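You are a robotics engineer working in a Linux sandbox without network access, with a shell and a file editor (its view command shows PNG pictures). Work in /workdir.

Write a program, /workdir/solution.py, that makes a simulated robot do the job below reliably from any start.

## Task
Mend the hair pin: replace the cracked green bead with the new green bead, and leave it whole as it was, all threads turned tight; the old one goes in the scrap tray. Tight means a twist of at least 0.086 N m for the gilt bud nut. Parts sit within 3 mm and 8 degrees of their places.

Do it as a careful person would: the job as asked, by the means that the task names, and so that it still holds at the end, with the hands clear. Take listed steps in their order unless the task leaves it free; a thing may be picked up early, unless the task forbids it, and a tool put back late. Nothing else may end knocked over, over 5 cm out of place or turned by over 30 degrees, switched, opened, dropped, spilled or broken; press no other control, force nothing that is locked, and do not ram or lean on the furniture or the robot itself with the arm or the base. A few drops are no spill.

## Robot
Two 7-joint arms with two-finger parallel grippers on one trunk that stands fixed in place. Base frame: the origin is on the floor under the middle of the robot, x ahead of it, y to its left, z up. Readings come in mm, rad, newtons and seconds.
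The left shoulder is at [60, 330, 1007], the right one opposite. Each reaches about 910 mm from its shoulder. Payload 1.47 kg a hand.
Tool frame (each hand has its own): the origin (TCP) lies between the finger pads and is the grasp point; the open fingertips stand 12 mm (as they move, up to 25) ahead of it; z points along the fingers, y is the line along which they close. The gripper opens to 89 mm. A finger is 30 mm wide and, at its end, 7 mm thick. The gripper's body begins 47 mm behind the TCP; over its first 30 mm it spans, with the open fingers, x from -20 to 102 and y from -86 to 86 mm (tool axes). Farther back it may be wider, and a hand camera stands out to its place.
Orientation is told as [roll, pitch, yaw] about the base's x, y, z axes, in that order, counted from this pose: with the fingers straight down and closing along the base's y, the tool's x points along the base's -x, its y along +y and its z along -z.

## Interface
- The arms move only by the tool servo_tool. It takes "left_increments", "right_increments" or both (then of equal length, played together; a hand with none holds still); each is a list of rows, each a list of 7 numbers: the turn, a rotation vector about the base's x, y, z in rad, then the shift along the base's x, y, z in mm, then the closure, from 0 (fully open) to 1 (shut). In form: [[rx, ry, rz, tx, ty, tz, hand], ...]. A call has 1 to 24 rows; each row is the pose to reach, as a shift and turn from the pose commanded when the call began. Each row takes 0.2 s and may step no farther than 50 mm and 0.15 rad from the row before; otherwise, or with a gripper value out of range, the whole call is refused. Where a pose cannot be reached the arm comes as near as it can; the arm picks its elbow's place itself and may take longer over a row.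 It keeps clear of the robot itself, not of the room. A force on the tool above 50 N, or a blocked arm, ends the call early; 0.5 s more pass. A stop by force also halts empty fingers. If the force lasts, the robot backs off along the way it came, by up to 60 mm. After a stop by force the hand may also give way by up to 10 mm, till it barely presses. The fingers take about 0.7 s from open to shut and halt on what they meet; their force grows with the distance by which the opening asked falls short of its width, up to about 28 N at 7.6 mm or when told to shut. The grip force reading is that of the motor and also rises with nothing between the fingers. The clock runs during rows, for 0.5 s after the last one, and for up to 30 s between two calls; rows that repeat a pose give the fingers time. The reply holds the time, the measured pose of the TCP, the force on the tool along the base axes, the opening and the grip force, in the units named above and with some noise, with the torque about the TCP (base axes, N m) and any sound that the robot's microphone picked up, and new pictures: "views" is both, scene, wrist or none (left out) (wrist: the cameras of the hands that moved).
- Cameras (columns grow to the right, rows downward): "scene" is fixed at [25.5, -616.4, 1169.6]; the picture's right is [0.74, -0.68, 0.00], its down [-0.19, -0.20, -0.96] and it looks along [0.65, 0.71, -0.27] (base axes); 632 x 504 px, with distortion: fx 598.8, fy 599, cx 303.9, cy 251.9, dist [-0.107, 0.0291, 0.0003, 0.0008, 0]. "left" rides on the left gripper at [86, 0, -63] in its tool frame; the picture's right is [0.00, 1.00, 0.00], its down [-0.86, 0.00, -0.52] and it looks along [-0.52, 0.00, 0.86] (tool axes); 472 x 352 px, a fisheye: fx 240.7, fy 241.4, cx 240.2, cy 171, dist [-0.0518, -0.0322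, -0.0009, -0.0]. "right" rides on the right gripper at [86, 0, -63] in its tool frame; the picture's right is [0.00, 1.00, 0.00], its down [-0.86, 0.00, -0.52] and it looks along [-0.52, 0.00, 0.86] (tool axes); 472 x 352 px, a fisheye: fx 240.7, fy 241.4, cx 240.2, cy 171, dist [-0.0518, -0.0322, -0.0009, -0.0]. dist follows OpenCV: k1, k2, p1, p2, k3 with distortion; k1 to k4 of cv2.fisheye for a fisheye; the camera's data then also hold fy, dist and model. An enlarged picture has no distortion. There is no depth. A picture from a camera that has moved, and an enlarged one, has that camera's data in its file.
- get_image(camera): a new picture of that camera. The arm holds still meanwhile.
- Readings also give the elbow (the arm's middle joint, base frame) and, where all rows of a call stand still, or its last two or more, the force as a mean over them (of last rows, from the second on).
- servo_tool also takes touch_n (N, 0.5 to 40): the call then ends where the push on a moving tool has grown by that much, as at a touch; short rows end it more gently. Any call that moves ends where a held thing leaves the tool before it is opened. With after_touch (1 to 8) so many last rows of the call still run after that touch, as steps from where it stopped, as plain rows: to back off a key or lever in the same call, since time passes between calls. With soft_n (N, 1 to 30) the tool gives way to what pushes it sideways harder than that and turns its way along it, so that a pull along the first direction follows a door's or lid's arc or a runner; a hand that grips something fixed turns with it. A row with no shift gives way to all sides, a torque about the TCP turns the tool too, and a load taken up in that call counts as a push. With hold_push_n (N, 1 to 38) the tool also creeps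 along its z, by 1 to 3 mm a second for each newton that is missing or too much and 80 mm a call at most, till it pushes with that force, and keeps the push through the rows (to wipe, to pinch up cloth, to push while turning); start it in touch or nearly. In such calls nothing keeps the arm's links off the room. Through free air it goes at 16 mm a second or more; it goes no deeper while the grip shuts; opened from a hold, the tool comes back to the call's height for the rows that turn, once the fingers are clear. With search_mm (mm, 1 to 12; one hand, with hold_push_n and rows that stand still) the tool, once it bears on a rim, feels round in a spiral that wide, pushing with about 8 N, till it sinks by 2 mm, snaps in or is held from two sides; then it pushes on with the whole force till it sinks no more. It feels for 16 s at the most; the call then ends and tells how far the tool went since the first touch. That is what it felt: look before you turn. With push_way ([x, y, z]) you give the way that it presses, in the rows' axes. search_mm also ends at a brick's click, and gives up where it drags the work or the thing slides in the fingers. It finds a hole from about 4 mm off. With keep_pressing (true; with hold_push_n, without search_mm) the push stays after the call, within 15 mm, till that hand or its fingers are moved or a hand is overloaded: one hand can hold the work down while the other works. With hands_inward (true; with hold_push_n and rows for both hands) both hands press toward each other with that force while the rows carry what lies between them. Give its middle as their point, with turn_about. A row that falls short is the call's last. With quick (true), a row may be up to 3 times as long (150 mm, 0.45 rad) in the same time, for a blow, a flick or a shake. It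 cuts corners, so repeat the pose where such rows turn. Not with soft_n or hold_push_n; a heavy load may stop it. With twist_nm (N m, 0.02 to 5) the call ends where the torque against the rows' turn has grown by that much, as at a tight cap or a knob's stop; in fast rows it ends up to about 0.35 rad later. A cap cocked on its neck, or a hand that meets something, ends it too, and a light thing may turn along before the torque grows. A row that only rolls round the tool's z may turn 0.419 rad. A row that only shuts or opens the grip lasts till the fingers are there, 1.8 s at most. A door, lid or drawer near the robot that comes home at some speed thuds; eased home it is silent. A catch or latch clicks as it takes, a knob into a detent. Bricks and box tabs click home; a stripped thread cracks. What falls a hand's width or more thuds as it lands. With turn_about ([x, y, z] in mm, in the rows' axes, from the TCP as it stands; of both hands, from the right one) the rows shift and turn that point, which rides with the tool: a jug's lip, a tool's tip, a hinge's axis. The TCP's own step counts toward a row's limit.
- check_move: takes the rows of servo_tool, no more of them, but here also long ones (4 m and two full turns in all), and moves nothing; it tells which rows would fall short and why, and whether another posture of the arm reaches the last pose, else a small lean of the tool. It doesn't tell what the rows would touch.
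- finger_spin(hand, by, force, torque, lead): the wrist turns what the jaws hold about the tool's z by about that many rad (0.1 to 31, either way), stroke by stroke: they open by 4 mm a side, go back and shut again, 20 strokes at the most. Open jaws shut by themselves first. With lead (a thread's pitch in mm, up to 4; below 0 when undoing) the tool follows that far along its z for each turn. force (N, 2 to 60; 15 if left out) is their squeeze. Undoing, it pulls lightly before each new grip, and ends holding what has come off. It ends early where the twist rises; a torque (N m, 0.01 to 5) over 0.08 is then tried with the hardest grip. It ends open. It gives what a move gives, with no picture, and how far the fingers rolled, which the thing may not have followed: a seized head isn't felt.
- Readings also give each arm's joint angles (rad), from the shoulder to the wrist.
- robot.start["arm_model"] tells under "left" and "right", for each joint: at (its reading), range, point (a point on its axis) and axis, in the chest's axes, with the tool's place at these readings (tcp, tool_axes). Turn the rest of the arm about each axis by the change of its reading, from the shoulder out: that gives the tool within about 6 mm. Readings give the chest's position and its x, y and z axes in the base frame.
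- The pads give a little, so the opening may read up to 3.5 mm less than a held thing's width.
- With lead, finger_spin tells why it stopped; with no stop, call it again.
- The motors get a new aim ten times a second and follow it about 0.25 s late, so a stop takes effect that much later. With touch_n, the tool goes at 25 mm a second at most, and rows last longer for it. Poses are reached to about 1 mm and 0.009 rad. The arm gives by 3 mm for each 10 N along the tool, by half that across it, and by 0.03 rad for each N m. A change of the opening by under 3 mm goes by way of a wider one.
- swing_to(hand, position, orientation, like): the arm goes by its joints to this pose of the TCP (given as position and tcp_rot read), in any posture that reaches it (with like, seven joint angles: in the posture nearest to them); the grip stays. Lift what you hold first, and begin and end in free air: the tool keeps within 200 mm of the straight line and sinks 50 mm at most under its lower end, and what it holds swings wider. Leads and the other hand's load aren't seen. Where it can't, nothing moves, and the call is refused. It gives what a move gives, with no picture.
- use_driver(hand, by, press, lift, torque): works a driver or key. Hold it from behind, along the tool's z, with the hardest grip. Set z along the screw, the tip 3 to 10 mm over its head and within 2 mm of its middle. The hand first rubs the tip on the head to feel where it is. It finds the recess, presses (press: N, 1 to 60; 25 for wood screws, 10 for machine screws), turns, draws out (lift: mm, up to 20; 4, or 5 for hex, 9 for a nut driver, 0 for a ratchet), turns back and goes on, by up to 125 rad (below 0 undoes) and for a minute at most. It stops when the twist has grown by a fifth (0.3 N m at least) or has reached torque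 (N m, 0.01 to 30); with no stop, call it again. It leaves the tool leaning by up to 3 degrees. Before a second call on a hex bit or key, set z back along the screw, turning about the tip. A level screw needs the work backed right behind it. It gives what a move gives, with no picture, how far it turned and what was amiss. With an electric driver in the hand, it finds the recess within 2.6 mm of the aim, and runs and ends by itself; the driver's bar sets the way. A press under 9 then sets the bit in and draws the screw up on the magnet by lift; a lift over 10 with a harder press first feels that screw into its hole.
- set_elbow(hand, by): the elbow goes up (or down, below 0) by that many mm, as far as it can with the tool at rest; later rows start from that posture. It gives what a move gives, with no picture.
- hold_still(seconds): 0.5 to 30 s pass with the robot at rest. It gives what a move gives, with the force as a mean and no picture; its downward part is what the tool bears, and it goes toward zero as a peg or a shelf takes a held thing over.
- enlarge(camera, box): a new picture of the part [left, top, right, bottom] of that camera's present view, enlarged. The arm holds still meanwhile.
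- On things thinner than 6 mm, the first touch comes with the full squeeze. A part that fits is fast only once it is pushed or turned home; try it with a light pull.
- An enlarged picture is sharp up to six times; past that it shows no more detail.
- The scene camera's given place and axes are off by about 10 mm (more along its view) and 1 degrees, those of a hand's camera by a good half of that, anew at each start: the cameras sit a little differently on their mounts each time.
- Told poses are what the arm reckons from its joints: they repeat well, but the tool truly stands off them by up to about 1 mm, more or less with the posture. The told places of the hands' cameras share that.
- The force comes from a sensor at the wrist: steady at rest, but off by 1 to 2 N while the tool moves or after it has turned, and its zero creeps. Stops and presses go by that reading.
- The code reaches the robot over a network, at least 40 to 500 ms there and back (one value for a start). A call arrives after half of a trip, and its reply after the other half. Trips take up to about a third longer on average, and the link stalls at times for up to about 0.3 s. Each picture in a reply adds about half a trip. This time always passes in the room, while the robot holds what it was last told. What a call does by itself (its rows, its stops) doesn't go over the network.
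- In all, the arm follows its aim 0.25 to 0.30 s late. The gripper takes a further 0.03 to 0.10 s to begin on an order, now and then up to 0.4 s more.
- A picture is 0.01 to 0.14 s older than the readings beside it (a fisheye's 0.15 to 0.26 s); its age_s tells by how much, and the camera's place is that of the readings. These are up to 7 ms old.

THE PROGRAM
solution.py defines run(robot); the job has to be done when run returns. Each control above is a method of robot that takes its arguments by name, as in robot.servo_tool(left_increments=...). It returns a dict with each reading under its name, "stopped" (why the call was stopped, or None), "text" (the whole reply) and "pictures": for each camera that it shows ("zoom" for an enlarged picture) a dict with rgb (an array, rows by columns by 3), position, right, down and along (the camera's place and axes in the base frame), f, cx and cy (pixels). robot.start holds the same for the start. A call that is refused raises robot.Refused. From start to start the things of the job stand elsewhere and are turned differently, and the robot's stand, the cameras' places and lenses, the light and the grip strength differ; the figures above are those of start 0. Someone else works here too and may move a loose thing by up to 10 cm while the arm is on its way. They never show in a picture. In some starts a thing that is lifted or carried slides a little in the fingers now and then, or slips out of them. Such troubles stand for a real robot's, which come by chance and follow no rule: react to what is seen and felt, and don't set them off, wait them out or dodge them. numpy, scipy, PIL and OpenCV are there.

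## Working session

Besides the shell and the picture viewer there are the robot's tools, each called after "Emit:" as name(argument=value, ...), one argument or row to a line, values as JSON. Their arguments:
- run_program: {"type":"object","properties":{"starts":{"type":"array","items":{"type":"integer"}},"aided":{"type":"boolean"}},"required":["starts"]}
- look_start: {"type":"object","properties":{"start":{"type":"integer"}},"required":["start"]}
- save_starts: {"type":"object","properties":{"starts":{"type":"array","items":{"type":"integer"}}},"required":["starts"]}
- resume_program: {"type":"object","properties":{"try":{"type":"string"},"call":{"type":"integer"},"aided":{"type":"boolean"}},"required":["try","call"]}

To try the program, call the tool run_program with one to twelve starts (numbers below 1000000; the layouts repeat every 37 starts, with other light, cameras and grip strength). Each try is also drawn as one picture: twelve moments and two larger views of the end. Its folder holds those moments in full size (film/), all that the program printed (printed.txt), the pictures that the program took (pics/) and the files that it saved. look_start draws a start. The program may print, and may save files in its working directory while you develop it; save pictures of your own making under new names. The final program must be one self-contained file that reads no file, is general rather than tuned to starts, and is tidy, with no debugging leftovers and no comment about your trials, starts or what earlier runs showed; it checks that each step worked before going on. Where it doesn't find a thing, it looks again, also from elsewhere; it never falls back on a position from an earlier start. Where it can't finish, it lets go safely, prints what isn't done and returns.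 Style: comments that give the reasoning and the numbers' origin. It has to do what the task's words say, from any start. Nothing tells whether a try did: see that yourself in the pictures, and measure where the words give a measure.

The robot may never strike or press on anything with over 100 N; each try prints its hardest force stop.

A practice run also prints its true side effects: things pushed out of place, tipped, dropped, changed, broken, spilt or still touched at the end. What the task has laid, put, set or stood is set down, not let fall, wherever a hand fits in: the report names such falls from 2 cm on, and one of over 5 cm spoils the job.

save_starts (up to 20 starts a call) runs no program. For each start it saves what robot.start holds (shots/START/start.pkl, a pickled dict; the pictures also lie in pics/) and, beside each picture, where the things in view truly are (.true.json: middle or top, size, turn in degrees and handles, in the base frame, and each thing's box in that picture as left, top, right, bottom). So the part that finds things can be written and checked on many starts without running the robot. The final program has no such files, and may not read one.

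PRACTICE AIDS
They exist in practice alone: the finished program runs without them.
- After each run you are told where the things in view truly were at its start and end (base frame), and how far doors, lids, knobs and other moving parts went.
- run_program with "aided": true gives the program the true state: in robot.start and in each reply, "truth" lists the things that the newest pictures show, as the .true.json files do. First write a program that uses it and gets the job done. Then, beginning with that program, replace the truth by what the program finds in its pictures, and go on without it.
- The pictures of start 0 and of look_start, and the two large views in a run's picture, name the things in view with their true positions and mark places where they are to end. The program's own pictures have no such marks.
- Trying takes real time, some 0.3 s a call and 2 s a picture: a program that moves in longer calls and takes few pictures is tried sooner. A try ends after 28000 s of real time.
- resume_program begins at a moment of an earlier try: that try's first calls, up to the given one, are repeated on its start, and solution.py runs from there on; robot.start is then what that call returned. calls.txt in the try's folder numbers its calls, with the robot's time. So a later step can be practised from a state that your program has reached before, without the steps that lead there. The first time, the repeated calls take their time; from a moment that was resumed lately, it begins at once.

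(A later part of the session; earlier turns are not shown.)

```bash
cd /workdir; ls; ls runs | tail -20; grep "DROP\|RAISED" runs/033_start46/trace.txt | cut -c1-200; cat build.sh; wc -l src/*.py
```

```text
build.sh
cal0.pkl
cal0.py
cal1.py
cal2.py
cal3.pkl
cal3.py
dat.py
e1.py
e2.py
e3.py
e3b.py
e4.py
ed.py
final.py
fits.py
kin.py
lib0.py
lib1.py
mont.py
p1.py
p2.py
p3.py
p4.py
p5.py
pics
runs
rv.py
shots
solution.py
src
src_v2
start0
sv.py
t1.py
t10.py
t11.py
t12.py
t13.py
t14.py
t2.py
t3.py
t4.py
t5.py
t6.py
t7.py
t8.py
t9.py
t_vis.py
tr.py
v.py
vis.py
025_start46
026_start46
027_start46
028_start46
029_start46
030_start46
031_start50
031_start53
031_start54
031_start56
031_start60
031_start63
031_start64
031_start65
031_start70
031_start71
031_start72
031_start73
032_start70
033_start46
DROP blue bead 171 ([374.0, -8.0, 27.0], 99, -7.0)
DROP white bead 171 ([591.0, 258.0, 726.0], 0, 1.0)
DROP white bead 171 ([638.0, 305.0, 726.0], 0, 2.0)
DROP white bead 100 ([711.0, 103.0, 726.0], 0, 0.0)
DROP white bead 171 ([690.0, 176.0, 726.0], 180, -120.0)
DROP white bead 171 ([726.0, 191.0, 726.0], 0, -76.0)
DROP white bead 100 ([649.0, 149.0, 726.0], 0, -65.0)
DROP red bead 171 ([732.0, 177.0, 728.0], 0, -150.0)
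DROP red bead 171 ([679.0, 268.0, 728.0], 0, -171.0)
DROP red bead 100 ([612.0, 156.0, 728.0], 180, -8.0)
DROP red bead 171 ([601.0, 347.0, 728.0], 0, 42.0)
DROP red bead 171 ([698.0, 203.0, 728.0], 180, 165.0)
DROP red bead 100 ([687.0, 220.0, 728.0], 180, 140.0)
DROP fluted gilt bead 171 ([805.0, -465.0, 9.0], 89, -43.0)
DROP new green bead 171 ([702.0, 237.0, 730.0], 0, 54.0)
DROP new green bead 171 ([737.0, 42.0, 730.0], 0, 57.0)
243 1081s take(new green bead) RAISED the hand has no room to take the new green bead
245 1082s take(new green bead) RAISED the hand has no room to take the new green bead
247 1083s take(new green bead) RAISED the hand has no room to take the new green bead
249 1084s take(new green bead) RAISED the hand has no room to take the new green bead
251 1086s take(new green bead) RAISED the hand has no room to take the new green bead
cd /workdir; cat src/a_head.py src/b_vision.py src/c_hand.py src/d_job.py > final.py; cp final.py solution.py
for f in "$@"; do cat src/$f.py >> solution.py; done
python3 -c "import solution" && wc -l final.py
   84 src/a_head.py
  319 src/b_vision.py
  220 src/c_hand.py
  588 src/d_job.py
   19 src/x1.py
   11 src/x2.py
   21 src/x3.py
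   11 src/x4.py
   14 src/x5.py
   16 src/x6.py
   25 src/x7.py
   10 src/x8.py
    7 src/x9.py
   55 src/z_dev.py
   21 src/z_res.py
 1421 total
```

```bash
cd /workdir; cat src/a_head.py src/b_vision.py
```

```text
"""Mends the hair pin.

One arm unscrews the bud nut, lifts the parts off the pin one by one and stands them on the
bench, puts the cracked bead in the scrap tray, threads the new bead and the other parts back
in their old order and turns the nut tight.

Beads are handled with the hand leaning by 50 degrees. The hand's camera then looks straight
down on the fingers' lowest corners, which do the gripping, so a part, its bore and the pin
all show as circles right at the grip. Lengths are in mm; heights count from the bench top.
"""
from contextlib import suppress
from dataclasses import dataclass

import cv2
import numpy as np
from scipy.ndimage import gaussian_filter, maximum_filter
from scipy.spatial.transform import Rotation


@dataclass(frozen=True)
class Part:
    name: str
    colour: str
    seat: float    # height of its underside when it is on the pin
    height: float
    width: float   # diameter where it is gripped
    span: float    # greatest diameter
    lift: float    # how far above its underside the fingers end


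# Sizes as measured in the hand camera's pictures and between the fingers. The lift lets the
# pads reach some 4 mm past a bead's equator, and keeps them above a ring's petals.
NUT = Part("gilt bud nut", "gilt", 150, 25, 22, 22, 1.0)
BLUE = Part("blue bead", "blue", 138, 12, 16, 16, 1.2)
SMALL_RING = Part("small petal ring", "gilt", 127, 11, 14, 39, 5.0)
WHITE = Part("white bead", "white", 115, 12, 17, 17, 1.2)
LARGE_RING = Part("large petal ring", "gilt", 104, 11, 14, 55, 5.0)
RED = Part("red bead", "red", 88, 16, 21, 21, 1.5)
FLUTED = Part("fluted gilt bead", "gilt", 78, 10, 18, 18, 1.2)
CRACKED = Part("cracked green bead", "green", 58, 20, 26, 26, 4.0)
NEW = Part("new green bead", "green", 58, 20, 26, 26, 2.0)
BEADS_AND_RINGS = (BLUE, SMALL_RING, WHITE, LARGE_RING, RED, FLUTED)  # from the top down

# The pearls or flutes by which a part shows how it is turned: their number, their distance
# from its axis, their height, and the half angle of their rounding that shows.
KNOBS = {SMALL_RING: (8, 15.5, 5, np.pi), LARGE_RING: (10, 20.7, 5, np.pi), FLUTED: (12, 8.0, 5, 0.9)}
KNOB_RADIUS = 1.2

PIN_TIP = 159.0
VISE_TOP = 36.0
BORE_RADIUS, CHAMFER_RADIUS = 2.35, 3.4
COLLAR_FOOT, COLLAR_RIM = 3.2, 12.0  # the nut's bud stands on a fluted collar
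NUT_PROFILE = ((5, 0), (11.2, COLLAR_FOOT), (11.2, COLLAR_RIM), (3, 21.3), (1, 25))  # radius, height
ON_SIDE, ON_BUD = np.radians(90), np.radians(127)  # the tilts at which a fallen nut comes to rest
THREAD_LENGTH, THREAD_LEAD = 6.0, 1.0
TIGHT = 0.13  # N m: half as much again as the 0.086 asked for, to outweigh the sensor's error
TRAY_LENGTH, TRAY_WIDTH, TRAY_RIM, TRAY_FLOOR = 90.0, 70.0, 20.0, 4.0

UP = np.array([0.0, 0.0, 1.0])
FINGERS_DOWN = np.diag([-1.0, 1.0, -1.0])  # the tool's axes at roll = pitch = yaw = 0
FULL_OPENING = 89.7
FINGERTIP = np.array([0.0, 0.0, 25.5])     # tool frame, at the openings used for gripping
CORNER = np.array([-15.0, 0.0, 25.5])      # the fingertip's corner away from the camera
LEAN = np.radians(50)                      # puts the camera, at [86, 0, -63], over CORNER
SURVEY_LEAN = np.radians(25)               # the camera then faces the bench about squarely
FLATTEST_LEAN = np.radians(66)             # the gripper's body still clears the bench
BACK_LEAN = np.radians(-12)                # the fingers' front corners just clear the bench
HOVER = 40.0                               # clear of all that stands on the bench
WRIST = np.array([0.0, 0.0, -247.0])       # tool frame
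SHOULDER_HEIGHT, REACH = 1007.0, 690.0     # the wrist this far out leaves the elbow bent
ROLL_STOP = 2.9                            # rad: just short of the last joint's stops
TRIES = 6

# With the elbow out and the hand pointing a little outward of the line from the shoulder, the
# wrist stays bent, away from its singular pose, over the whole bench. The arms mirror each
# other, so the same angles serve both.
POSTURE = [-0.9, 0.55, 1.6, 2.1, -1.0, 0.9, 1.1]
OUTWARD = np.radians(22)


class Setback(Exception):
    """A step did not work."""


# ---------------------------------------------------------------------------------- pictures

def unit(vector):
    return vector / np.linalg.norm(vector)


def distance(a, b):
    return np.linalg.norm(np.subtract(a, b), axis=-1)


def direction(angle):
    return np.array([np.cos(angle), np.sin(angle)])


def wrapped(angle):
    return (angle + np.pi) % (2 * np.pi) - np.pi


def ramp(value, zero_at, one_at):
    return np.clip((value - zero_at) / (one_at - zero_at), 0, 1).astype(np.float32)


def grid(xs, ys):
    return np.stack(np.meshgrid(xs, ys, indexing="ij"), -1)


def raised(xy, z):
    """Points of the plane, lifted to z."""
    xy = np.asarray(xy, float)
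    return np.concatenate([xy, np.full((*xy.shape[:-1], 1), z)], -1)


def peak(scores):
    return np.unravel_index(scores.argmax(), scores.shape)


# A tone is (log red/green, log green/blue, log green), so that a colour cast or another
# exposure only shifts it. This is the bench's wood in a light that leaves the tray neutral.
WOOD = np.array([0.24, 0.29, 4.5])


def tones(rgb):
    red, green, blue = np.moveaxis(np.log(rgb.astype(np.float32) + 6), -1, 0)
    return np.stack([red - green, green - blue, green], -1)


def likeness(tone, colour):
    """From 0 to 1: how well tones answer to a colour's name."""
    redder, yellower, light = np.moveaxis(tone, -1, 0)
    if colour == "green":
        return ramp(redder, 0.0, -0.4) * ramp(yellower, 0.0, 0.2)
    if colour == "blue":
        return ramp(np.maximum(yellower, yellower + redder), -0.05, -0.4)
    if colour == "red":
        return ramp(redder, 0.4, 0.75) * ramp(yellower, 0.55, 0.3)
    if colour == "gilt":
        return ramp(yellower, 0.4, 0.65) * ramp(redder, 0.7, 0.5)
    if colour == "wood":
        return ramp(distance(tone[..., :2], WOOD[:2]), 0.22, 0.12)
    # White and grey differ from the black fingers only in lightness.
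    darkest = WOOD[2] + {"white": 0.0, "grey": -0.55}[colour]
    return ramp(np.hypot(redder, yellower), 0.24, 0.12) * ramp(light, darkest, darkest + 0.25)


class View:
    """A picture with its camera."""

    def __init__(self, picture):
        self.rgb = picture["rgb"]
        self.position = np.array(picture["position"], float)
        self.axes = np.column_stack([picture[key] for key in ("right", "down", "along")])
        self.focal = np.array([picture["f"], picture.get("fy", picture["f"])])
        self.centre = np.array([picture["cx"], picture["cy"]])
        self.fisheye = picture.get("model") == "fisheye"
        self.dist = np.r_[picture.get("dist", []), np.zeros(5)]
        self.cast = np.zeros(3)
        self.edge_maps = {}

    def pixels(self, points):
        local = (points - self.position) @ self.axes
        sideways = np.linalg.norm(local[..., :2], axis=-1, keepdims=True) + 1e-9
        angle = np.arctan2(sideways, local[..., 2:])
        if self.fisheye:
            radius = angle * np.polyval([*self.dist[3::-1], 1], angle ** 2)
        else:
            radius = np.tan(angle) * np.polyval([*self.dist[[4, 1, 0]], 1], np.tan(angle) ** 2)
        pixels = local[..., :2] / sideways * radius * self.focal + self.centre
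        return np.where(angle < 1.15, pixels, -1e4)  # farther out the lens formulas fold back

    def ray(self, pixel):
        """The line of sight of a pixel of an enlarged picture, which has no distortion."""
        return unit(self.axes @ np.r_[(pixel - self.centre) / self.focal, 1.0])

    def colours_at(self, points):
        return cv2.remap(self.rgb, self.pixels(points).astype(np.float32), None, cv2.INTER_LINEAR)

    def tones_at(self, points):
        return tones(self.colours_at(points)) - self.cast

    def shows(self, colour, points):
        """How much of a colour is seen at each point of a two-way table of points."""
        return likeness(self.tones_at(points), colour)

    def edges(self, blur):
        """Edges as complex numbers: twice the gradient's angle, and a strength that levels off
        at 1, so that neither the contrast nor which side is the lighter matters much."""
        if blur not in self.edge_maps:
            image = cv2.GaussianBlur(np.sqrt(self.rgb.astype(np.float32) + 10), (0, 0), blur)
            down, right = np.gradient(image, axis=(0, 1))
            strength = np.sqrt((right ** 2 + down ** 2).sum(2)) + 1e-6
            doubled = ((right + 1j * down) ** 2).sum(2)
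            self.edge_maps[blur] = doubled / (strength * (strength + 0.5 / blur))
        return self.edge_maps[blur]

    def slide(self, outline, origin, reach, blur=1.5):
        """Slides an outline over the picture by up to reach mm. Returns its origin's pixel
        where it agrees best with the edges, and that agreement (1 at the most)."""
        points, tangents = outline[:, :3] + origin, outline[:, 3:]
        pixels = self.pixels(points)
        along = (self.pixels(points + 0.05 * tangents) - pixels) @ [1, 1j]
        weights = -np.exp(-2j * np.angle(along)).astype(np.complex64) / len(points)
        margin = int(reach * self.focal[0] / distance(origin, self.position)) + 2
        size = 2 * margin + 1
        edges = np.pad(self.edges(blur), size)
        scores = np.zeros((size, size), np.float32)
        for (u, v), weight in zip(np.round(pixels).astype(int) + size - margin, weights):
            if 0 <= u < edges.shape[1] - size and 0 <= v < edges.shape[0] - size:
                scores += (edges[v:v + size, u:u + size] * weight).real
        v, u = peak(scores)
        return self.pixels(origin) + [u - margin, v - margin], float(scores[v, u])

    def fit_level(self, outline, origin, reach):
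        """Where a thing of known height stands, and how well it fits there."""
        for span in (reach, 1.0):  # the second pass has the perspective right
            pixel, score = self.slide(outline, origin, span)
            ray = self.ray(pixel)
            origin = self.position + ray * (origin[2] - self.position[2]) / ray[2]
        return origin, score

    def fit_free(self, outline, origin, reach, depths, blur=1.2):
        """The same for a thing whose distance has to come from its size in the picture."""
        away = unit(origin - self.position)
        fits = [(*self.slide(outline, origin + away * d, reach, blur), d) for d in depths]
        pixel, score, depth = max(fits, key=lambda fit: fit[1])
        return self.position + self.ray(pixel) * (distance(origin, self.position) + depth), score


# An outline is a table of edge points, each with its tangent: [x, y, z, tx, ty, tz].

def line(start, end, count):
    tangent = unit(np.subtract(end, start))
    return np.column_stack([np.linspace(start, end, count), np.tile(tangent, (count, 1))])


def arc(radius, z, count, middle=0.0, half_angle=np.pi):
    cos, sin = direction(middle + half_angle * np.linspace(-1, 1, count, endpoint=False))
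    return np.column_stack([radius * cos, radius * sin, np.full(count, z), -sin, cos, 0 * cos])


def finger_outline(opening):
    """The fingers as their camera sees them, in the tool frame, when about 50 mm apart."""
    lines = []
    for side in (-1, 1):
        pad, back, knuckle = side * (opening / 2 + np.array([0.0, 7.3, 14.1]))
        lines += [line((10, pad, 21.2), (-12, pad, 21.2), 20),
                  line((-14.5, pad, 17), (-14.5, pad, -11), 30),
                  line((15, pad + 3 * side, 21.3), (15, back - side, 21.3), 14),
                  line((15, back, 19), (15, back, 7), 12),
                  line((7.5, knuckle - 3 * side, 11.5), (7.5, knuckle - 0.4 * side, 11.5), 8),
                  line((7.5, knuckle, 10.5), (7.5, knuckle, -2.5), 12)]
    return np.vstack(lines)


def upright_outline(part):
    """An upright part's edges as seen from above, counted from the middle of its underside."""
    radius = part.width / 2 - 0.1
    if part is NUT:
        return np.vstack([arc(radius, COLLAR_RIM, 70), arc(*NUT_PROFILE[-1], 30)])
    girth = part.height if part.span > part.width else part.height / 2  # hub top or equator
    return np.vstack([arc(radius, girth, 30 if part is FLUTED else 80),
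                      arc(CHAMFER_RADIUS, part.height, 30), arc(BORE_RADIUS, part.height, 40)])


def lying_outline(part, tilt, top):
    """A fallen part's edges as seen from above, counted from the middle of its grip, when its
    top points in the given direction."""
    if tilt == ON_BUD:
        edges = [arc(BORE_RADIUS, 0, 40), arc(11, COLLAR_FOOT, 50), arc(11, COLLAR_RIM, 25, np.pi, 1.5)]
    else:
        heights = np.linspace(0, 1, 5)  # a bead is a barrel, three quarters as wide at its ends
        barrel = np.column_stack([(1 - (heights - 0.5) ** 2) * part.width / 2, heights * part.height])
        half = [(0, radius, z) for radius, z in (NUT_PROFILE if part is NUT else barrel)]
        corners = np.vstack([half, np.multiply(half[::-1], (1, -1, 1)), half[:1]])
        edges = [line(a, b, int(1.5 * distance(a, b))) for a, b in zip(corners, corners[1:])]
    outline = np.vstack(edges)
    outline[:, 2] -= (COLLAR_FOOT + COLLAR_RIM) / 2 if part is NUT else part.height / 2
    return Rotation.from_euler("ZY", [top, tilt]).apply(outline.reshape(-1, 3)).reshape(-1, 6)


def find_upright(view, part, guess, reach, least=0.36):
    """The middle of the part's underside, if it stands upright near the guess; else None.
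    True fits score 0.45 to 0.85; grain, glints or a part on its side give 0.25 at the most."""
    base, score = view.fit_level(upright_outline(part), guess, reach)
    face = base + arc(5.5, 0.7 * part.height, 24)[None, :, :3]
    colour = view.shows(part.colour, face)
    if part.colour == "gilt":  # polished metal may mirror the lamp so brightly that it looks white
        colour = np.maximum(colour, ramp(view.colours_at(face).max(-1), 200.0, 235.0))
    return base if score > least and colour.mean() > 0.3 else None


def find_turn(view, part, base):
    """The direction of one of an upright part's pearls or flutes."""
    count, radius, height, half_angle = KNOBS[part]

    def agreement(turn):
        knobs = [arc(KNOB_RADIUS, height, 12, angle, half_angle) + [*radius * direction(angle), 0, 0, 0, 0]
                 for angle in turn + np.arange(count) * 2 * np.pi / count]
        return view.slide(np.vstack(knobs), base, 3)[1]

    return max(np.radians(np.arange(0, 360 / count)), key=agreement)


def find_lying(view, part, guess):
    """A bead or the nut that has fallen over near the guess: the middle of its grip, and its
    tilt with the direction of its top. None if there is none."""
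    fits = [(*view.fit_level(lying_outline(part, tilt, top), guess + part.width / 2 * UP, 15), tilt, top)
            for tilt in ([ON_SIDE, ON_BUD] if part is NUT else [ON_SIDE])
            for top in np.radians(np.arange(-180, 180 if part is NUT else 0, 6))]
    middle, score, *lie = max(fits, key=lambda fit: fit[1])
    # The leaflet's white edge can match a bead's outline too, but its colour goes on beyond it.
    inside, outside = (view.shows(part.colour, middle + arc(radius, 0, 24)[None, :, :3]).mean()
                       for radius in (4, part.width / 2 + 7))
    return (middle[:2], lie) if score > 0.28 and inside > 0.35 and outside < 0.25 else None


def find_stack(views, plane, levels, slack):
    """Finds the upright row of gilt, blue, gilt, red and green that the hair pin is; the
    leaflet's drawings are too small to match it. Each view may be off by slack cells.
    Returns the pin's place, the bench's level and the mean vote of the views."""
    total = 0.0
    for view in views:
        votes = np.ones((len(levels), *plane.shape[:2]), np.float32)
        for part in (NUT, BLUE, LARGE_RING, RED, CRACKED):
            # From above, each part's top is hidden by the next: its colour shows low down.
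            votes *= [view.shows(part.colour, raised(plane, level + part.seat + 2)) + 0.05
                      for level in levels]
        total = total + gaussian_filter(maximum_filter(votes ** 0.2, 2 * slack + 1), 2)
    level, row, column = peak(total)
    return plane[row, column], levels[level], total.max() / len(views)


class BenchMap:
    """Views of the bench redrawn as from straight above. Whatever stands tall, the hand too,
    lands elsewhere on the map in each view; only what is low agrees among them."""

    CELL = 2.0

    def __init__(self, views, pin, level):
        self.views, self.pin, self.level = views, pin, level
        self.plane = pin + grid(np.arange(-230, 160, self.CELL), np.arange(-600, 600, self.CELL))
        self.wood = self.layers("wood", 0).max(0)
        self.bare = cv2.medianBlur((self.wood > 0.5).astype(np.uint8), 3)

    def layers(self, colour, height):
        points = raised(self.plane, self.level + height)
        return np.array([view.shows(colour, points) for view in self.views])

    def offsets(self, reach):
        steps = np.arange(-(reach // self.CELL), reach // self.CELL + 1) * self.CELL
        return grid(steps, steps)

    @staticmethod
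    def share(layer, shape):
        """The layer's mean under a shape, for every place of the shape."""
        return cv2.filter2D(layer, -1, np.float32(shape / shape.sum()), borderType=cv2.BORDER_REPLICATE)

    def depth(self, mask):
        """How far a mask reaches round each cell."""
        return cv2.distanceTransform(mask, cv2.DIST_L2, 5) * self.CELL

    def leaflet(self):
        """Points on the leaflet: it is what is wider than the tray behind the pin, and it rises
        from its foot at 60 degrees."""
        disc = np.uint8(distance(self.offsets(42), 0) <= 42)
        covered = cv2.medianBlur(1 - self.bare, 9)  # lines in its drawings have the wood's colour
        depth = self.depth(cv2.morphologyEx(covered, cv2.MORPH_OPEN, disc))
        points = raised(self.plane, self.level) + depth[..., None] * np.tan(np.pi / 3) * UP
        return points[::4, ::4][((depth > 0) & (self.plane[..., 0] > self.pin[0]))[::4, ::4]]

    def tray(self, near=None):
        """The middle of a grey oblong of the tray's size with wood round it, or None."""
        # It is widest at the rim, so its outline is truest on a plane just below that.
        wood, grey = (self.layers(colour, TRAY_RIM - 5).max(0) for colour in ("wood", "grey"))
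        grey *= 1 - wood
        best = np.zeros_like(grey)
        offsets = self.offsets(TRAY_LENGTH)
        for turn in np.radians(np.arange(0, 180, 7.5)):
            outside = np.maximum(abs(offsets @ direction(turn)) - TRAY_LENGTH / 2,
                                 abs(offsets @ direction(turn + np.pi / 2)) - TRAY_WIDTH / 2)
            inner = self.share(grey - wood, outside < 0)
            best = np.maximum(best, inner * self.share(wood, (outside > 2) & (outside < 14)))
        # A corner of the leaflet or of the floor has wood on two sides only, and stays under
        # one half. From close by, the hand hides some of the wood round the tray too.
        if near is not None:
            best = best + 0.2 * (distance(self.plane, near) < 15)
        return self.plane[peak(best)] if best.max() > 0.5 else None

    def patches(self, part):
        """Places with a patch of the part's colour and size, the likeliest first."""
        outside = distance(self.offsets(part.span / 2 + 12), 0) - part.span / 2
        inner, outer = outside < -1, (outside > 3) & (outside < 11)
        scores = np.array([np.clip(self.share(layer, inner) - 1.5 * self.share(layer, outer), 0, 1)
                           for layer in self.layers(part.colour, part.height / 2)])
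        score = scores.mean(0) * (1 - self.share(self.wood, outside < -part.span / 4))
        score *= 0.5 + 0.5 * self.share(self.wood, outer)
        tops = (score == maximum_filter(score, 11)) & (score > 0.15)
        return self.plane[tops][np.argsort(-score[tops])]
```

```bash
cd /workdir; cat src/c_hand.py
```

```text
# ------------------------------------------------------------------------------------ motion

def tool_axes(heading, lean):
    """The tool's axes when the fingers lean from straight down toward the heading, with the
    camera on their upper side."""
    return Rotation.from_euler("ZY", [heading + np.pi, lean]).as_matrix() @ FINGERS_DOWN


def usual_lean(part):
    """The nut has to be held along the axis that the wrist turns about."""
    return 0.0 if part is NUT else LEAN


def grip_point(lean):
    return CORNER if lean > 0 else FINGERTIP


def rolled(axes, angle):
    return axes @ Rotation.from_euler("z", angle).as_matrix()


def turn_between(start, end):
    return Rotation.from_matrix(end @ start.T).as_rotvec()


def blend(start, end, share):
    """The pose, a pair of position and axes, that lies a share of the way from start to end."""
    turn = Rotation.from_rotvec(share * turn_between(start[1], end[1])).as_matrix()
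    return start[0] + share * (end[0] - start[0]), turn @ start[1]


def hand_gap(pose, opening, points):
    """The least distance of the points from the hand, taken as boxes in (x, |y|, z)."""
    half = opening / 2
    boxes = np.array([[(-15, half, -20), (15, half + 8, 26)],     # finger
                      [(-8, half, -20), (8, half + 15, 14)],      # its back
                      [(-15, half, -47), (15, half + 18, -18)],   # knuckle
                      [(-8, half, -47), (8, half + 33, -26)],     # links
                      [(-8, half, -78), (8, half + 51, -36)],
                      [(-38, 0, -250), (38, 52, -47)],            # body
                      [(-57, 0, -122), (0, 18, -82)],             # block on its back
                      [(0, 0, -130), (108, 20, -55)]])            # camera
    local = (points - pose[0]) @ pose[1]
    local[:, 1] = abs(local[:, 1])
    return min(distance(local, np.clip(local, *box)).min(initial=np.inf) for box in boxes)


class Hand:
    """One arm with its gripper and camera."""

    def __init__(self, robot, side):
        self.robot, self.side, self.reply = robot, side, robot.start
        self.aim = self.measured()  # rows count from the commanded pose, which no reply tells
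        self.opening = FULL_OPENING
        model = robot.start["arm_model"][side]
        self.roll_sense = np.sign(np.dot(model["axis"][-1], model["tool_axes"][2]))
        self.lens = self.in_tool_frame(View(robot.start["pictures"][side]))
        self.told_places = [self.lens.position]  # of the camera, in the tool frame; they scatter
        self.camera_place, self.camera_turn = self.lens.position, np.eye(3)  # as it truly sits

    def read(self, name):
        return self.reply[f"{self.side}_{name}"]

    def measured(self):
        axes = Rotation.from_euler("xyz", self.read("tcp_rot")).as_matrix() @ FINGERS_DOWN
        return np.array(self.read("position"), float), axes

    def holds(self, part):
        """Told to shut, the fingers stand apart by about the part's width or height."""
        return self.opening == 0 and self.read("opening") > min(part.width, part.height) - 4

    def out_of_posture(self):
        """Long turning draws the elbow inward, which would let the wrist straighten and flip."""
        joints = self.read("joint angles")
        return joints[2] < 0.4 or joints[5] < 0.25

    def play(self, poses, **options):
        closure = 1 - self.opening / FULL_OPENING
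        rows = [[*map(float, turn_between(self.aim[1], axes)), *map(float, position - self.aim[0]), closure]
                for position, axes in poses]
        self.reply = self.robot.servo_tool(**{f"{self.side}_increments": rows}, **options)
        stopped = self.reply["stopped"]
        if stopped or distance(self.measured()[0], poses[-1][0]) > 6:
            self.aim = self.measured()
            return stopped or "the arm fell short of its aim"
        # The arm rests some 0.4 mm off its aim, so only a little of each reading is taken over.
        self.aim = blend(poses[-1], self.measured(), 0.2)
        return None

    def follow(self, legs, **options):
        """Goes along legs of (pose, mm per row). Returns why it stopped early, or None."""
        poses = [self.aim]
        for end, step in legs:
            start = poses[-1]
            count = int(max(distance(start[0], end[0]) / step,
                            np.linalg.norm(turn_between(start[1], end[1])) / 0.13) + 0.95)
            poses += [blend(start, end, (i + 1) / count) for i in range(count)]
        poses = poses[1:] + [legs[-1][0]]  # a last row at rest lets the arm catch up
        for first in range(0, len(poses), 24):
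            stopped = self.play(poses[first:first + 24], **options)
            if stopped:
                return stopped
        return None

    def move(self, *poses, step=40):
        stopped = self.follow([(pose, step) for pose in poses])
        if stopped:
            raise Setback(stopped)

    def shifted(self, shift):
        return self.aim[0] + shift, self.aim[1]

    def lower(self, pose, slowly, force=3.0):
        """Goes down to the pose or to a touch, creeping over the last mm given by slowly, since
        a stop takes a quarter of a second. Returns how far above the pose it ended."""
        legs = [(pose, 1.2)]
        if self.aim[0][2] > pose[0][2] + slowly:
            legs.insert(0, ((pose[0] + slowly * UP, pose[1]), 4.0))
        self.follow(legs, touch_n=force)
        return self.measured()[0][2] - pose[0][2]

    def set_fingers(self, opening):
        self.opening = opening
        self.play([self.aim])

    def swing(self, pose):
        """Goes to the pose, or a little above it, by the joints and into the working posture."""
        orientation = Rotation.from_matrix(pose[1] @ FINGERS_DOWN).as_euler("xyz")
        for rise in range(0, 50, 10):  # a way is not always found at the first asking
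            with suppress(self.robot.Refused):
                self.reply = self.robot.swing_to(hand=self.side, position=(pose[0] + rise * UP).tolist(),
                                                 orientation=orientation.tolist(), like=POSTURE)
                self.aim = self.measured()
                return
        raise Setback("the arm finds no way into its working posture")

    def press_and_roll(self, angle):
        """Rolls the tool while it presses lightly, keeping the grip."""
        position, axes = self.aim
        self.play([(position, rolled(axes, share * angle)) for share in np.linspace(0, 1, 22)],
                  hold_push_n=4.0)
        self.aim = self.measured()

    def is_held_down(self):
        """Tries with a light pull whether what the fingers hold is fast."""
        start = self.aim[0]
        self.follow([(self.shifted(12 * UP), 1.2)], touch_n=7.0)
        return self.measured()[0][2] - start[2] < 3

    def spin(self, way, **options):
        """Turns what is between the fingers (way 1 does up, -1 undoes) until something stops
        it. Returns how far the fingers turned, in rad, and why they stopped."""
        turned = 0.0
        for _ in range(5):  # a call makes about 16 rad, and the thread has 40
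            self.reply = self.robot.finger_spin(hand=self.side, by=31.0 * way,
                                                lead=THREAD_LEAD * way, **options)
            turned += abs(self.reply.get("fingers rolled", 0.0))
            if self.reply["stopped"]:
                break
        self.aim = self.measured()
        self.opening = 0 if self.read("finger_force") > 8 else self.read("opening")
        return turned, self.reply["stopped"] or "it kept turning"

    def roll(self):
        return self.read("joint angles")[-1]

    def roll_to(self, angle):
        """Rolls the wrist to an angle of its last joint; the short way may cross its stop."""
        position, axes = self.aim
        roll = (angle - self.roll()) * self.roll_sense
        self.move((position, rolled(axes, roll / 2)), (position, rolled(axes, roll)))

    def in_tool_frame(self, view):
        position, axes = self.measured()
        view.position, view.axes = (view.position - position) @ axes, axes.T @ view.axes
        return view

    def look(self, point=None, radius=0.0):
        """A picture from the hand's camera: all of it, or enlarged round a point."""
        position, axes = self.measured()
        if point is None:
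            view = View(self.robot.get_image(camera=self.side)["pictures"][self.side])
        else:
            sight = (point - position) @ axes - self.camera_place
            middle = self.lens.pixels(self.lens.position + sight @ self.camera_turn)
            half = int(np.clip(radius * self.lens.focal[0] / np.linalg.norm(sight), 40, 120))
            u, v = np.clip(middle, half, np.subtract(self.lens.rgb.shape[1::-1], half + 1))
            box = [int(edge) for edge in (u - half, v - half, u + half, v + half)]
            view = View(self.robot.enlarge(camera=self.side, box=box)["pictures"]["zoom"])
        self.told_places.append((view.position - position) @ axes)
        view.position += axes @ (self.camera_place - np.median(self.told_places, 0))
        view.axes = axes @ self.camera_turn @ axes.T @ view.axes
        return view

    def calibrate_on_fingers(self):
        """Finds the camera's true place and roll from where the fingers show. True if it did."""
        self.set_fingers(50)
        self.camera_place, self.camera_turn = self.lens.position, np.eye(3)
        outline = finger_outline(self.read("opening"))
        middle = outline[:, :3].mean(0)
        view = self.in_tool_frame(self.look(self.aim[0] + self.aim[1] @ middle, 43))
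        view.position, told_axes = self.camera_place, view.axes
        rough, _ = view.fit_free(outline, np.zeros(3), 18, np.arange(-24, 25, 3), blur=2.5)
        fits = []
        for roll in np.radians(np.arange(-2, 2.1, 0.25)):
            turn = Rotation.from_rotvec(roll * unit(middle - view.position)).as_matrix()
            view.axes = turn @ told_axes
            fits.append((*view.fit_free(outline, rough, 1.5, np.arange(-4, 4.1, 0.5)), turn))
        seen, score, self.camera_turn = max(fits, key=lambda fit: fit[1])
        self.camera_place = self.camera_place - seen
        return score > 0.5

    def tilt_camera(self, turn):
        """Corrects the camera by a small turn (base axes) about the fingers, which stay put."""
        turn = Rotation.from_rotvec(turn @ self.aim[1]).as_matrix()
        fingers = finger_outline(50)[:, :3].mean(0)
        self.camera_place = fingers + turn @ (self.camera_place - fingers)
        self.camera_turn = turn @ self.camera_turn
```

```bash
cd /workdir; sed -n 1,330p src/d_job.py
```

```text
# --------------------------------------------------------------------------------------- job

class Job:
    def __init__(self, robot):
        self.robot = robot
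        self.hand = self.shoulder = None
        self.pin = self.level = self.tray = self.bench = None
        self.cast = np.zeros(3)
        self.stack = [NUT, *BEADS_AND_RINGS, CRACKED]  # what is on the pin, from the top down
        self.places = {}         # where each part was last known to be
        self.turns = {part: [] for part in KNOBS}  # as seen on the pin, from first to last
        self.blocked = []        # places and headings at which the open fingers met something
        self.carried = None
        self.overview = None     # the bench as last seen from over the pin

    # -- poses and paths

    def heading(self, xy):
        away = xy - self.shoulder
        return np.arctan2(away[1], away[0]) + np.sign(self.shoulder[1]) * OUTWARD

    def point(self, xy, height):
        return raised(xy, self.level + height)

    def pose(self, xy, height, lean=LEAN, heading=None):
        """The pose that puts the grip at this place and height."""
        axes = tool_axes(self.heading(xy) if heading is None else heading, lean)
        return self.point(xy, height) - axes @ grip_point(lean), axes

    def grip_place(self, pose):
        """Where the grip is in a pose, as a place and a height."""
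        position, axes = pose
        point = position + axes @ grip_point(axes[2, 0] - 0.1)
        return point[:2], point[2] - self.level

    def at_height(self, height):
        """The pose straight above or below the present one."""
        return self.hand.shifted((height - self.grip_place(self.hand.aim)[1]) * UP)

    def clear_height(self):
        """At this height the fingers, and a part in them, pass over the pin."""
        return (NUT.seat + NUT.height + 4 if NUT in self.stack else PIN_TIP) + 12

    def reaches(self, xy, lean, heading=None):
        position, axes = self.pose(xy, self.clear_height(), lean, heading)
        return distance(position + axes @ WRIST, raised(self.shoulder, SHOULDER_HEIGHT)) < REACH

    def route(self, xy, height, lean, heading):
        """Up, across and down; on a short way, only across and down."""
        start, over = self.grip_place(self.hand.aim)
        end = self.pose(xy, height, lean, heading)
        if distance(start, xy) > 25 or np.linalg.norm(turn_between(self.hand.aim[1], end[1])) > 0.1:
            over = max(over, self.clear_height())
        return self.at_height(over), self.pose(xy, max(height, min(over, self.clear_height())), lean, heading), end

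    def travel(self, xy, height=None, lean=LEAN, heading=None):
        # Parts are carried gently, since a bead that falls at speed rolls a long way.
        self.hand.move(*self.route(xy, height or self.clear_height(), lean, heading),
                       step=40 if self.carried is None else 16)

    def come_down(self, xy, height, lean=LEAN, heading=None):
        """Travels, but feels its way down. Returns how far above the height it ended."""
        *over, end = self.route(xy, height, lean, heading)
        self.hand.move(*over)
        return self.hand.lower(end, slowly=3, force=4.0)

    def regain_posture(self):
        """Sets the elbow out again if it has drifted, in free air before the pin."""
        if self.hand.out_of_posture():
            rest = self.pose(self.pin - [130, 0], 240, SURVEY_LEAN)
            self.hand.follow([(self.at_height(self.clear_height()), 40)])
            self.hand.follow([(rest, 40)])
            self.hand.swing(rest)

    def tall_points(self):
        """Points on the vise, on the pin with what is on it, and on the leaflet."""
        # The hand comes from above, so each thing on the pin counts as a column down to the bench.
        columns = [(25, VISE_TOP), (13, NEW.seat), (BORE_RADIUS, PIN_TIP),
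                   *((part.span / 2, part.seat + part.height) for part in self.stack)]
        pin = [arc(radius, z, 16)[:, :3] + self.point(self.pin, 0)
               for radius, top in columns for z in np.arange(top, 0, -8)]
        return np.vstack([*pin, self.bench.leaflet()])

    def low_points(self, part, xy):
        """Points on whatever else stands on the bench near a part."""
        off = distance(self.bench.plane, xy)
        cells = self.bench.plane[(self.bench.bare == 0) & (off > part.span / 2 + 8) & (off < 70)]
        others = [arc(other.span / 2, other.height / 2, 24)[:, :3] + self.point(place, 0)
                  for other, place in self.places.items() if other is not part]
        return np.vstack([self.point(cells, 15), *others])

    def was_blocked(self, xy, heading):
        return any(distance(xy, place) < 15 and abs(wrapped(heading - tried)) < np.radians(35)
                   for place, tried in self.blocked)

    def approach(self, part, xy, leans=(LEAN, SURVEY_LEAN, 0.0)):
        """The lean and the heading, as near the usual ones as may be, with which the open hand
        can come down on a part; empty if there are none."""
        tall, low, opening = self.tall_points(), self.low_points(part, xy), part.width + 10
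        choices = [(-np.inf, ())]
        for lean in leans:
            inmost = -20 if lean == LEAN else -100  # leaning fully, it would meet the singular pose
            for swerve in np.radians(np.arange(inmost, 51, 10)):
                heading = self.heading(xy) + np.sign(self.shoulder[1]) * swerve
                pose = self.pose(xy, part.lift, lean, heading)
                gap = hand_gap(pose, opening, tall)
                if gap > 4 and self.reaches(xy, lean, heading):
                    # Room for the fingers counts most; another lean costs a second grip.
                    worth = 6 * min(hand_gap(pose, opening, low), 4) + min(gap, 15) - 4 * abs(swerve)
                    worth -= 12 * (lean != usual_lean(part)) + 50 * self.was_blocked(xy, heading)
                    choices.append((worth, (lean, heading)))
        return max(choices)[1]

    def free_spot(self, part, lean):
        """A bare spot for a part, where the hand can work at this lean: beside the pin, so that
        the hand passes it, and back from the bench's edge if there is room."""
        room = max(part.span / 2, part.width / 2 + 19) + 10  # with the open fingers, and to spare
        foremost = 10 if lean == LEAN else -40  # an upright hand's camera stands out toward the leaflet
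        for bench in self.maps():
            spots = bench.plane[::4, ::4][bench.depth(bench.bare)[::4, ::4] > room]
            for other, place in self.places.items():
                spots = spots[distance(spots, place) > room + max(other.span / 2, 20)]
            ahead, aside = (spots - self.pin).T
            # Farther aside stands another job's gear, and some of it would pass for wood.
            spots = spots[(ahead < foremost) & (abs(aside) > 100) & (abs(aside) < 330)]
            cost = distance(spots, self.pin) + 2 * np.maximum(self.pin[0] - 60 - spots[:, 0], 0)
            tall = self.tall_points()
            for spot in spots[np.argsort(cost)]:
                if self.reaches(spot, lean) and hand_gap(self.pose(spot, 0, lean), part.width, tall) > 30:
                    return spot
        raise Setback(f"no room on the bench for the {part.name}")

    # -- looking

    def look(self, point=None, radius=0.0):
        view = self.hand.look(point, radius)
        view.cast = self.cast
        return view

    def look_from(self, ahead, aside):
        if self.carried is None:
            self.travel(self.pin + [ahead, aside], 215, SURVEY_LEAN)
        else:  # what is carried stays low, and well back from the bench's edge
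            self.travel(self.pin + [ahead / 3, aside], None, SURVEY_LEAN)
        return self.look()

    def survey(self, wide=False):
        """Maps the bench from three places in front of the pin, or from three others."""
        stands = ((-70, 260), (-160, 50), (-70, -230)) if wide else ((-130, 170), (-130, 0), (-130, -170))
        own_side = np.sign(self.shoulder[1])
        views = [self.look_from(ahead, own_side * aside) for ahead, aside in stands]
        self.bench = BenchMap(views, self.pin, self.level)
        return self.bench

    def surveys(self):
        return (self.survey(wide) for wide in (False, True))

    def maps(self):
        """The map at hand, then new ones for as long as the caller keeps asking."""
        if self.overview is not None:
            yield self.overview
        yield from self.surveys()

    def find_pin_roughly(self):
        """From the three cameras as they stand; good to about 4 cm."""
        plane = grid(np.arange(450, 900, 4.0), np.arange(-500, 500, 4.0))  # the arms' reach
        pictures = self.robot.start["pictures"]
        for _ in range(3):
            views = [View(picture) for picture in pictures.values()]
            self.pin, self.level, vote = find_stack(views, plane, np.arange(660, 790, 4.0), slack=3)
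            if vote > 0.25:
                return
            pictures = {name: self.robot.get_image(camera=name)["pictures"][name] for name in pictures}
        raise Setback("the hair pin is not to be seen")

    def bring_arm(self):
        """Brings the nearer arm to the bench and calibrates its camera."""
        side, other, sign = ("left", "right", 1) if self.pin[1] > 0 else ("right", "left", -1)
        self.shoulder = np.array([60.0, 330.0 * sign])
        idle = Hand(self.robot, other)
        idle.follow([((np.array([330.0, -330.0 * sign, 1170.0]), idle.aim[1]), 40)])  # out of the way
        self.hand = Hand(self.robot, side)
        self.hand.swing(self.pose(self.pin - [130, 0], 240, SURVEY_LEAN))
        for aside in (170, 80, 0):  # another background, should one be too dark
            self.travel(self.pin + [-130, sign * aside], 215, SURVEY_LEAN)
            if self.hand.calibrate_on_fingers():
                return
        raise Setback("the hand's camera does not show the fingers clearly")

    def find_things(self):
        """Finds the pin to a few mm, the tray and the new bead, before anything is undone."""
        self.hand.opening = 12  # nearly shut, the fingers hide less
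        views = []
        for bench in self.surveys():
            views += bench.views
            # Most of what lies beside and before the pin is wood, which gives the colour cast.
            wood = self.point(self.pin + grid(np.arange(-90, 20, 5), np.arange(-250, 250, 5)), 0)
            self.cast += np.median([view.tones_at(wood) for view in views], (0, 1, 2)) - WOOD
            near = self.pin + grid(np.arange(-90, 90, 2.0), np.arange(-60, 60, 2.0))
            pin, level, vote = find_stack(views, near, self.level + np.arange(-60, 60, 2.0), slack=0)
            if vote < 0.18:  # what is not there gets 0.05 to 0.12
                continue
            self.pin, self.level = pin, level
            self.bench = self.overview = BenchMap(views, pin, level)
            self.tray, beads = self.bench.tray(), self.bench.patches(NEW)
            if self.tray is not None and len(beads):
                self.places[NEW] = beads[0]
                return
        raise Setback("the pin, the scrap tray or the new bead is not to be seen")

    def feel_bench(self):
        """Takes the bench's level by a light touch, since the fingers work 1 mm above it."""
        spot = self.free_spot(BLUE, LEAN)
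        self.hand.opening = 22
        self.travel(spot, 25)
        if not 1 < self.hand.lower(self.pose(spot, -12), slowly=20) < 24:
            raise Setback("the bench is not where it was seen")
        self.level += self.grip_place(self.hand.measured())[1]

    def measure_pin(self):
        """Takes the pin's axis from the nut, seen from two heights. If the nut seems to move
        between them, the camera is tilted by that much."""
        self.hand.opening = 50
        heights, seen = np.array([80.0, 0.0]) + self.clear_height(), []
        for height in heights:
            for aside in (0, 4, -4):
                self.travel(self.pin + [0, aside], height)
                guess = self.point(self.pin, NUT.seat)
                base = find_upright(self.look(guess + COLLAR_RIM * UP, 26), NUT, guess, 10, least=0.3)
                if base is not None:
                    seen.append(base)
                    break
            else:
                raise Setback("the nut does not show on the pin")
        drift = (seen[0] - seen[1]) / (heights[0] - heights[1])
        self.hand.tilt_camera(np.cross(UP, drift))
        # The camera was set true at the fingers' middle, 16 mm above their corner.
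        self.pin = (seen[1] - drift * (heights[1] + 16 - NUT.seat - COLLAR_RIM))[:2]
        self.places.update({part: self.pin for part in self.stack})

    def seen_on_pin(self, part):
        """Looks whether the part is uppermost on the pin, and notes how it is turned."""
        self.hand.opening = part.width + 10
        self.travel(self.pin)
        seat = self.point(self.pin, part.seat)
        view = self.look(seat, 25)
        # The pin hides the bore, so the fit is weaker; but neighbours never share a colour.
        base = find_upright(view, part, seat, 4, least=0.22)
        if base is None and part is NUT:
            base = find_upright(view, part, seat + THREAD_LENGTH * UP, 4, least=0.22)
        self.stack = [other for other in self.stack if other is not part]
        if base is None:
            return False
        self.stack.insert(0, part)
        if part in KNOBS:
            self.turns[part].append(find_turn(view, part, base))
        return True

    def likely_places(self, part):
        """Where the part was last known to be, then wherever fresh maps show its like."""
        last = self.places[part]
        if distance(last, self.pin) > 40:
            yield last
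        for bench in self.surveys():
            others = [place for other, place in self.places.items() if other is not part]
            patches = [xy for xy in bench.patches(part) if distance(others, xy).min() > 14]
            yield from [xy for xy in patches if self.approach(part, xy)][:3]

    def ground(self, xy):
        return TRAY_FLOOR if distance(xy, self.tray) < TRAY_WIDTH / 2 + 5 else 0.0

    def locate(self, part):
        """Finds the part on the bench, from right above it. Returns its place and, if it has
        fallen over, how it lies."""
        for xy in self.likely_places(part):
            for _ in range(3):
                self.hand.opening = part.width + 14
                way = self.approach(part, xy, [LEAN])
                if way:
                    self.come_down(xy, HOVER, *way)
                else:  # it is hemmed in
                    self.travel(xy)
                guess = self.point(xy, self.ground(xy))
                view = self.look(guess + 8 * UP, 32)
                base = find_upright(view, part, guess, 15)
                found = (base[:2], None) if base is not None else find_lying(view, part, guess)
                if found is None:
                    break
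                if distance(found[0], xy) < 4:
                    return found
                xy = found[0]
        raise Setback(f"the {part.name} is not to be found")

    def seen_in_hand(self, part):
        """How far the carried part stands from the pin's axis."""
        xy, height = self.grip_place(self.hand.measured())
        guess = self.point(xy, height - part.lift)
        base = find_upright(self.look(guess + 0.6 * part.height * UP, 22), part, guess, 7)
        self.check_hold(part)
        if base is None:
            raise Setback(f"the {part.name} sits askew in the fingers")
        return base[:2] - self.pin

    # -- taking

    def check_hold(self, part):
        if not self.hand.holds(part):
            self.let_go(part)
            raise Setback(f"the {part.name} is not in the fingers")

    def brush_aside(self, part):
        """One open finger has landed on something low, such as the vise's foot, with the part
        beside it: that finger pushes the part away from the vise."""
        across = self.hand.aim[1][:, 1]
        push = 22 * across * np.sign(across[:2] @ (self.places[part] - self.pin))
        self.hand.follow([(self.hand.shifted(UP), 2), (self.hand.shifted(UP + push), 2)], touch_n=4.0)
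        self.places[part] = self.grip_place(self.hand.aim)[0]

    def grip(self, part, xy, height, lean=LEAN, heading=None):
        """Comes down on the part with open fingers and shuts them."""
        self.hand.opening = part.width + 10
        short = self.come_down(xy, height, lean, heading)
        if short > 2.5:
            self.blocked.append((xy, self.heading(xy) if heading is None else heading))
            if height + short < part.height - 2:
                self.brush_aside(part)
            raise Setback(f"something is in the way of the {part.name}")
        self.hand.set_fingers(0)
        self.carried = part
        self.check_hold(part)
```

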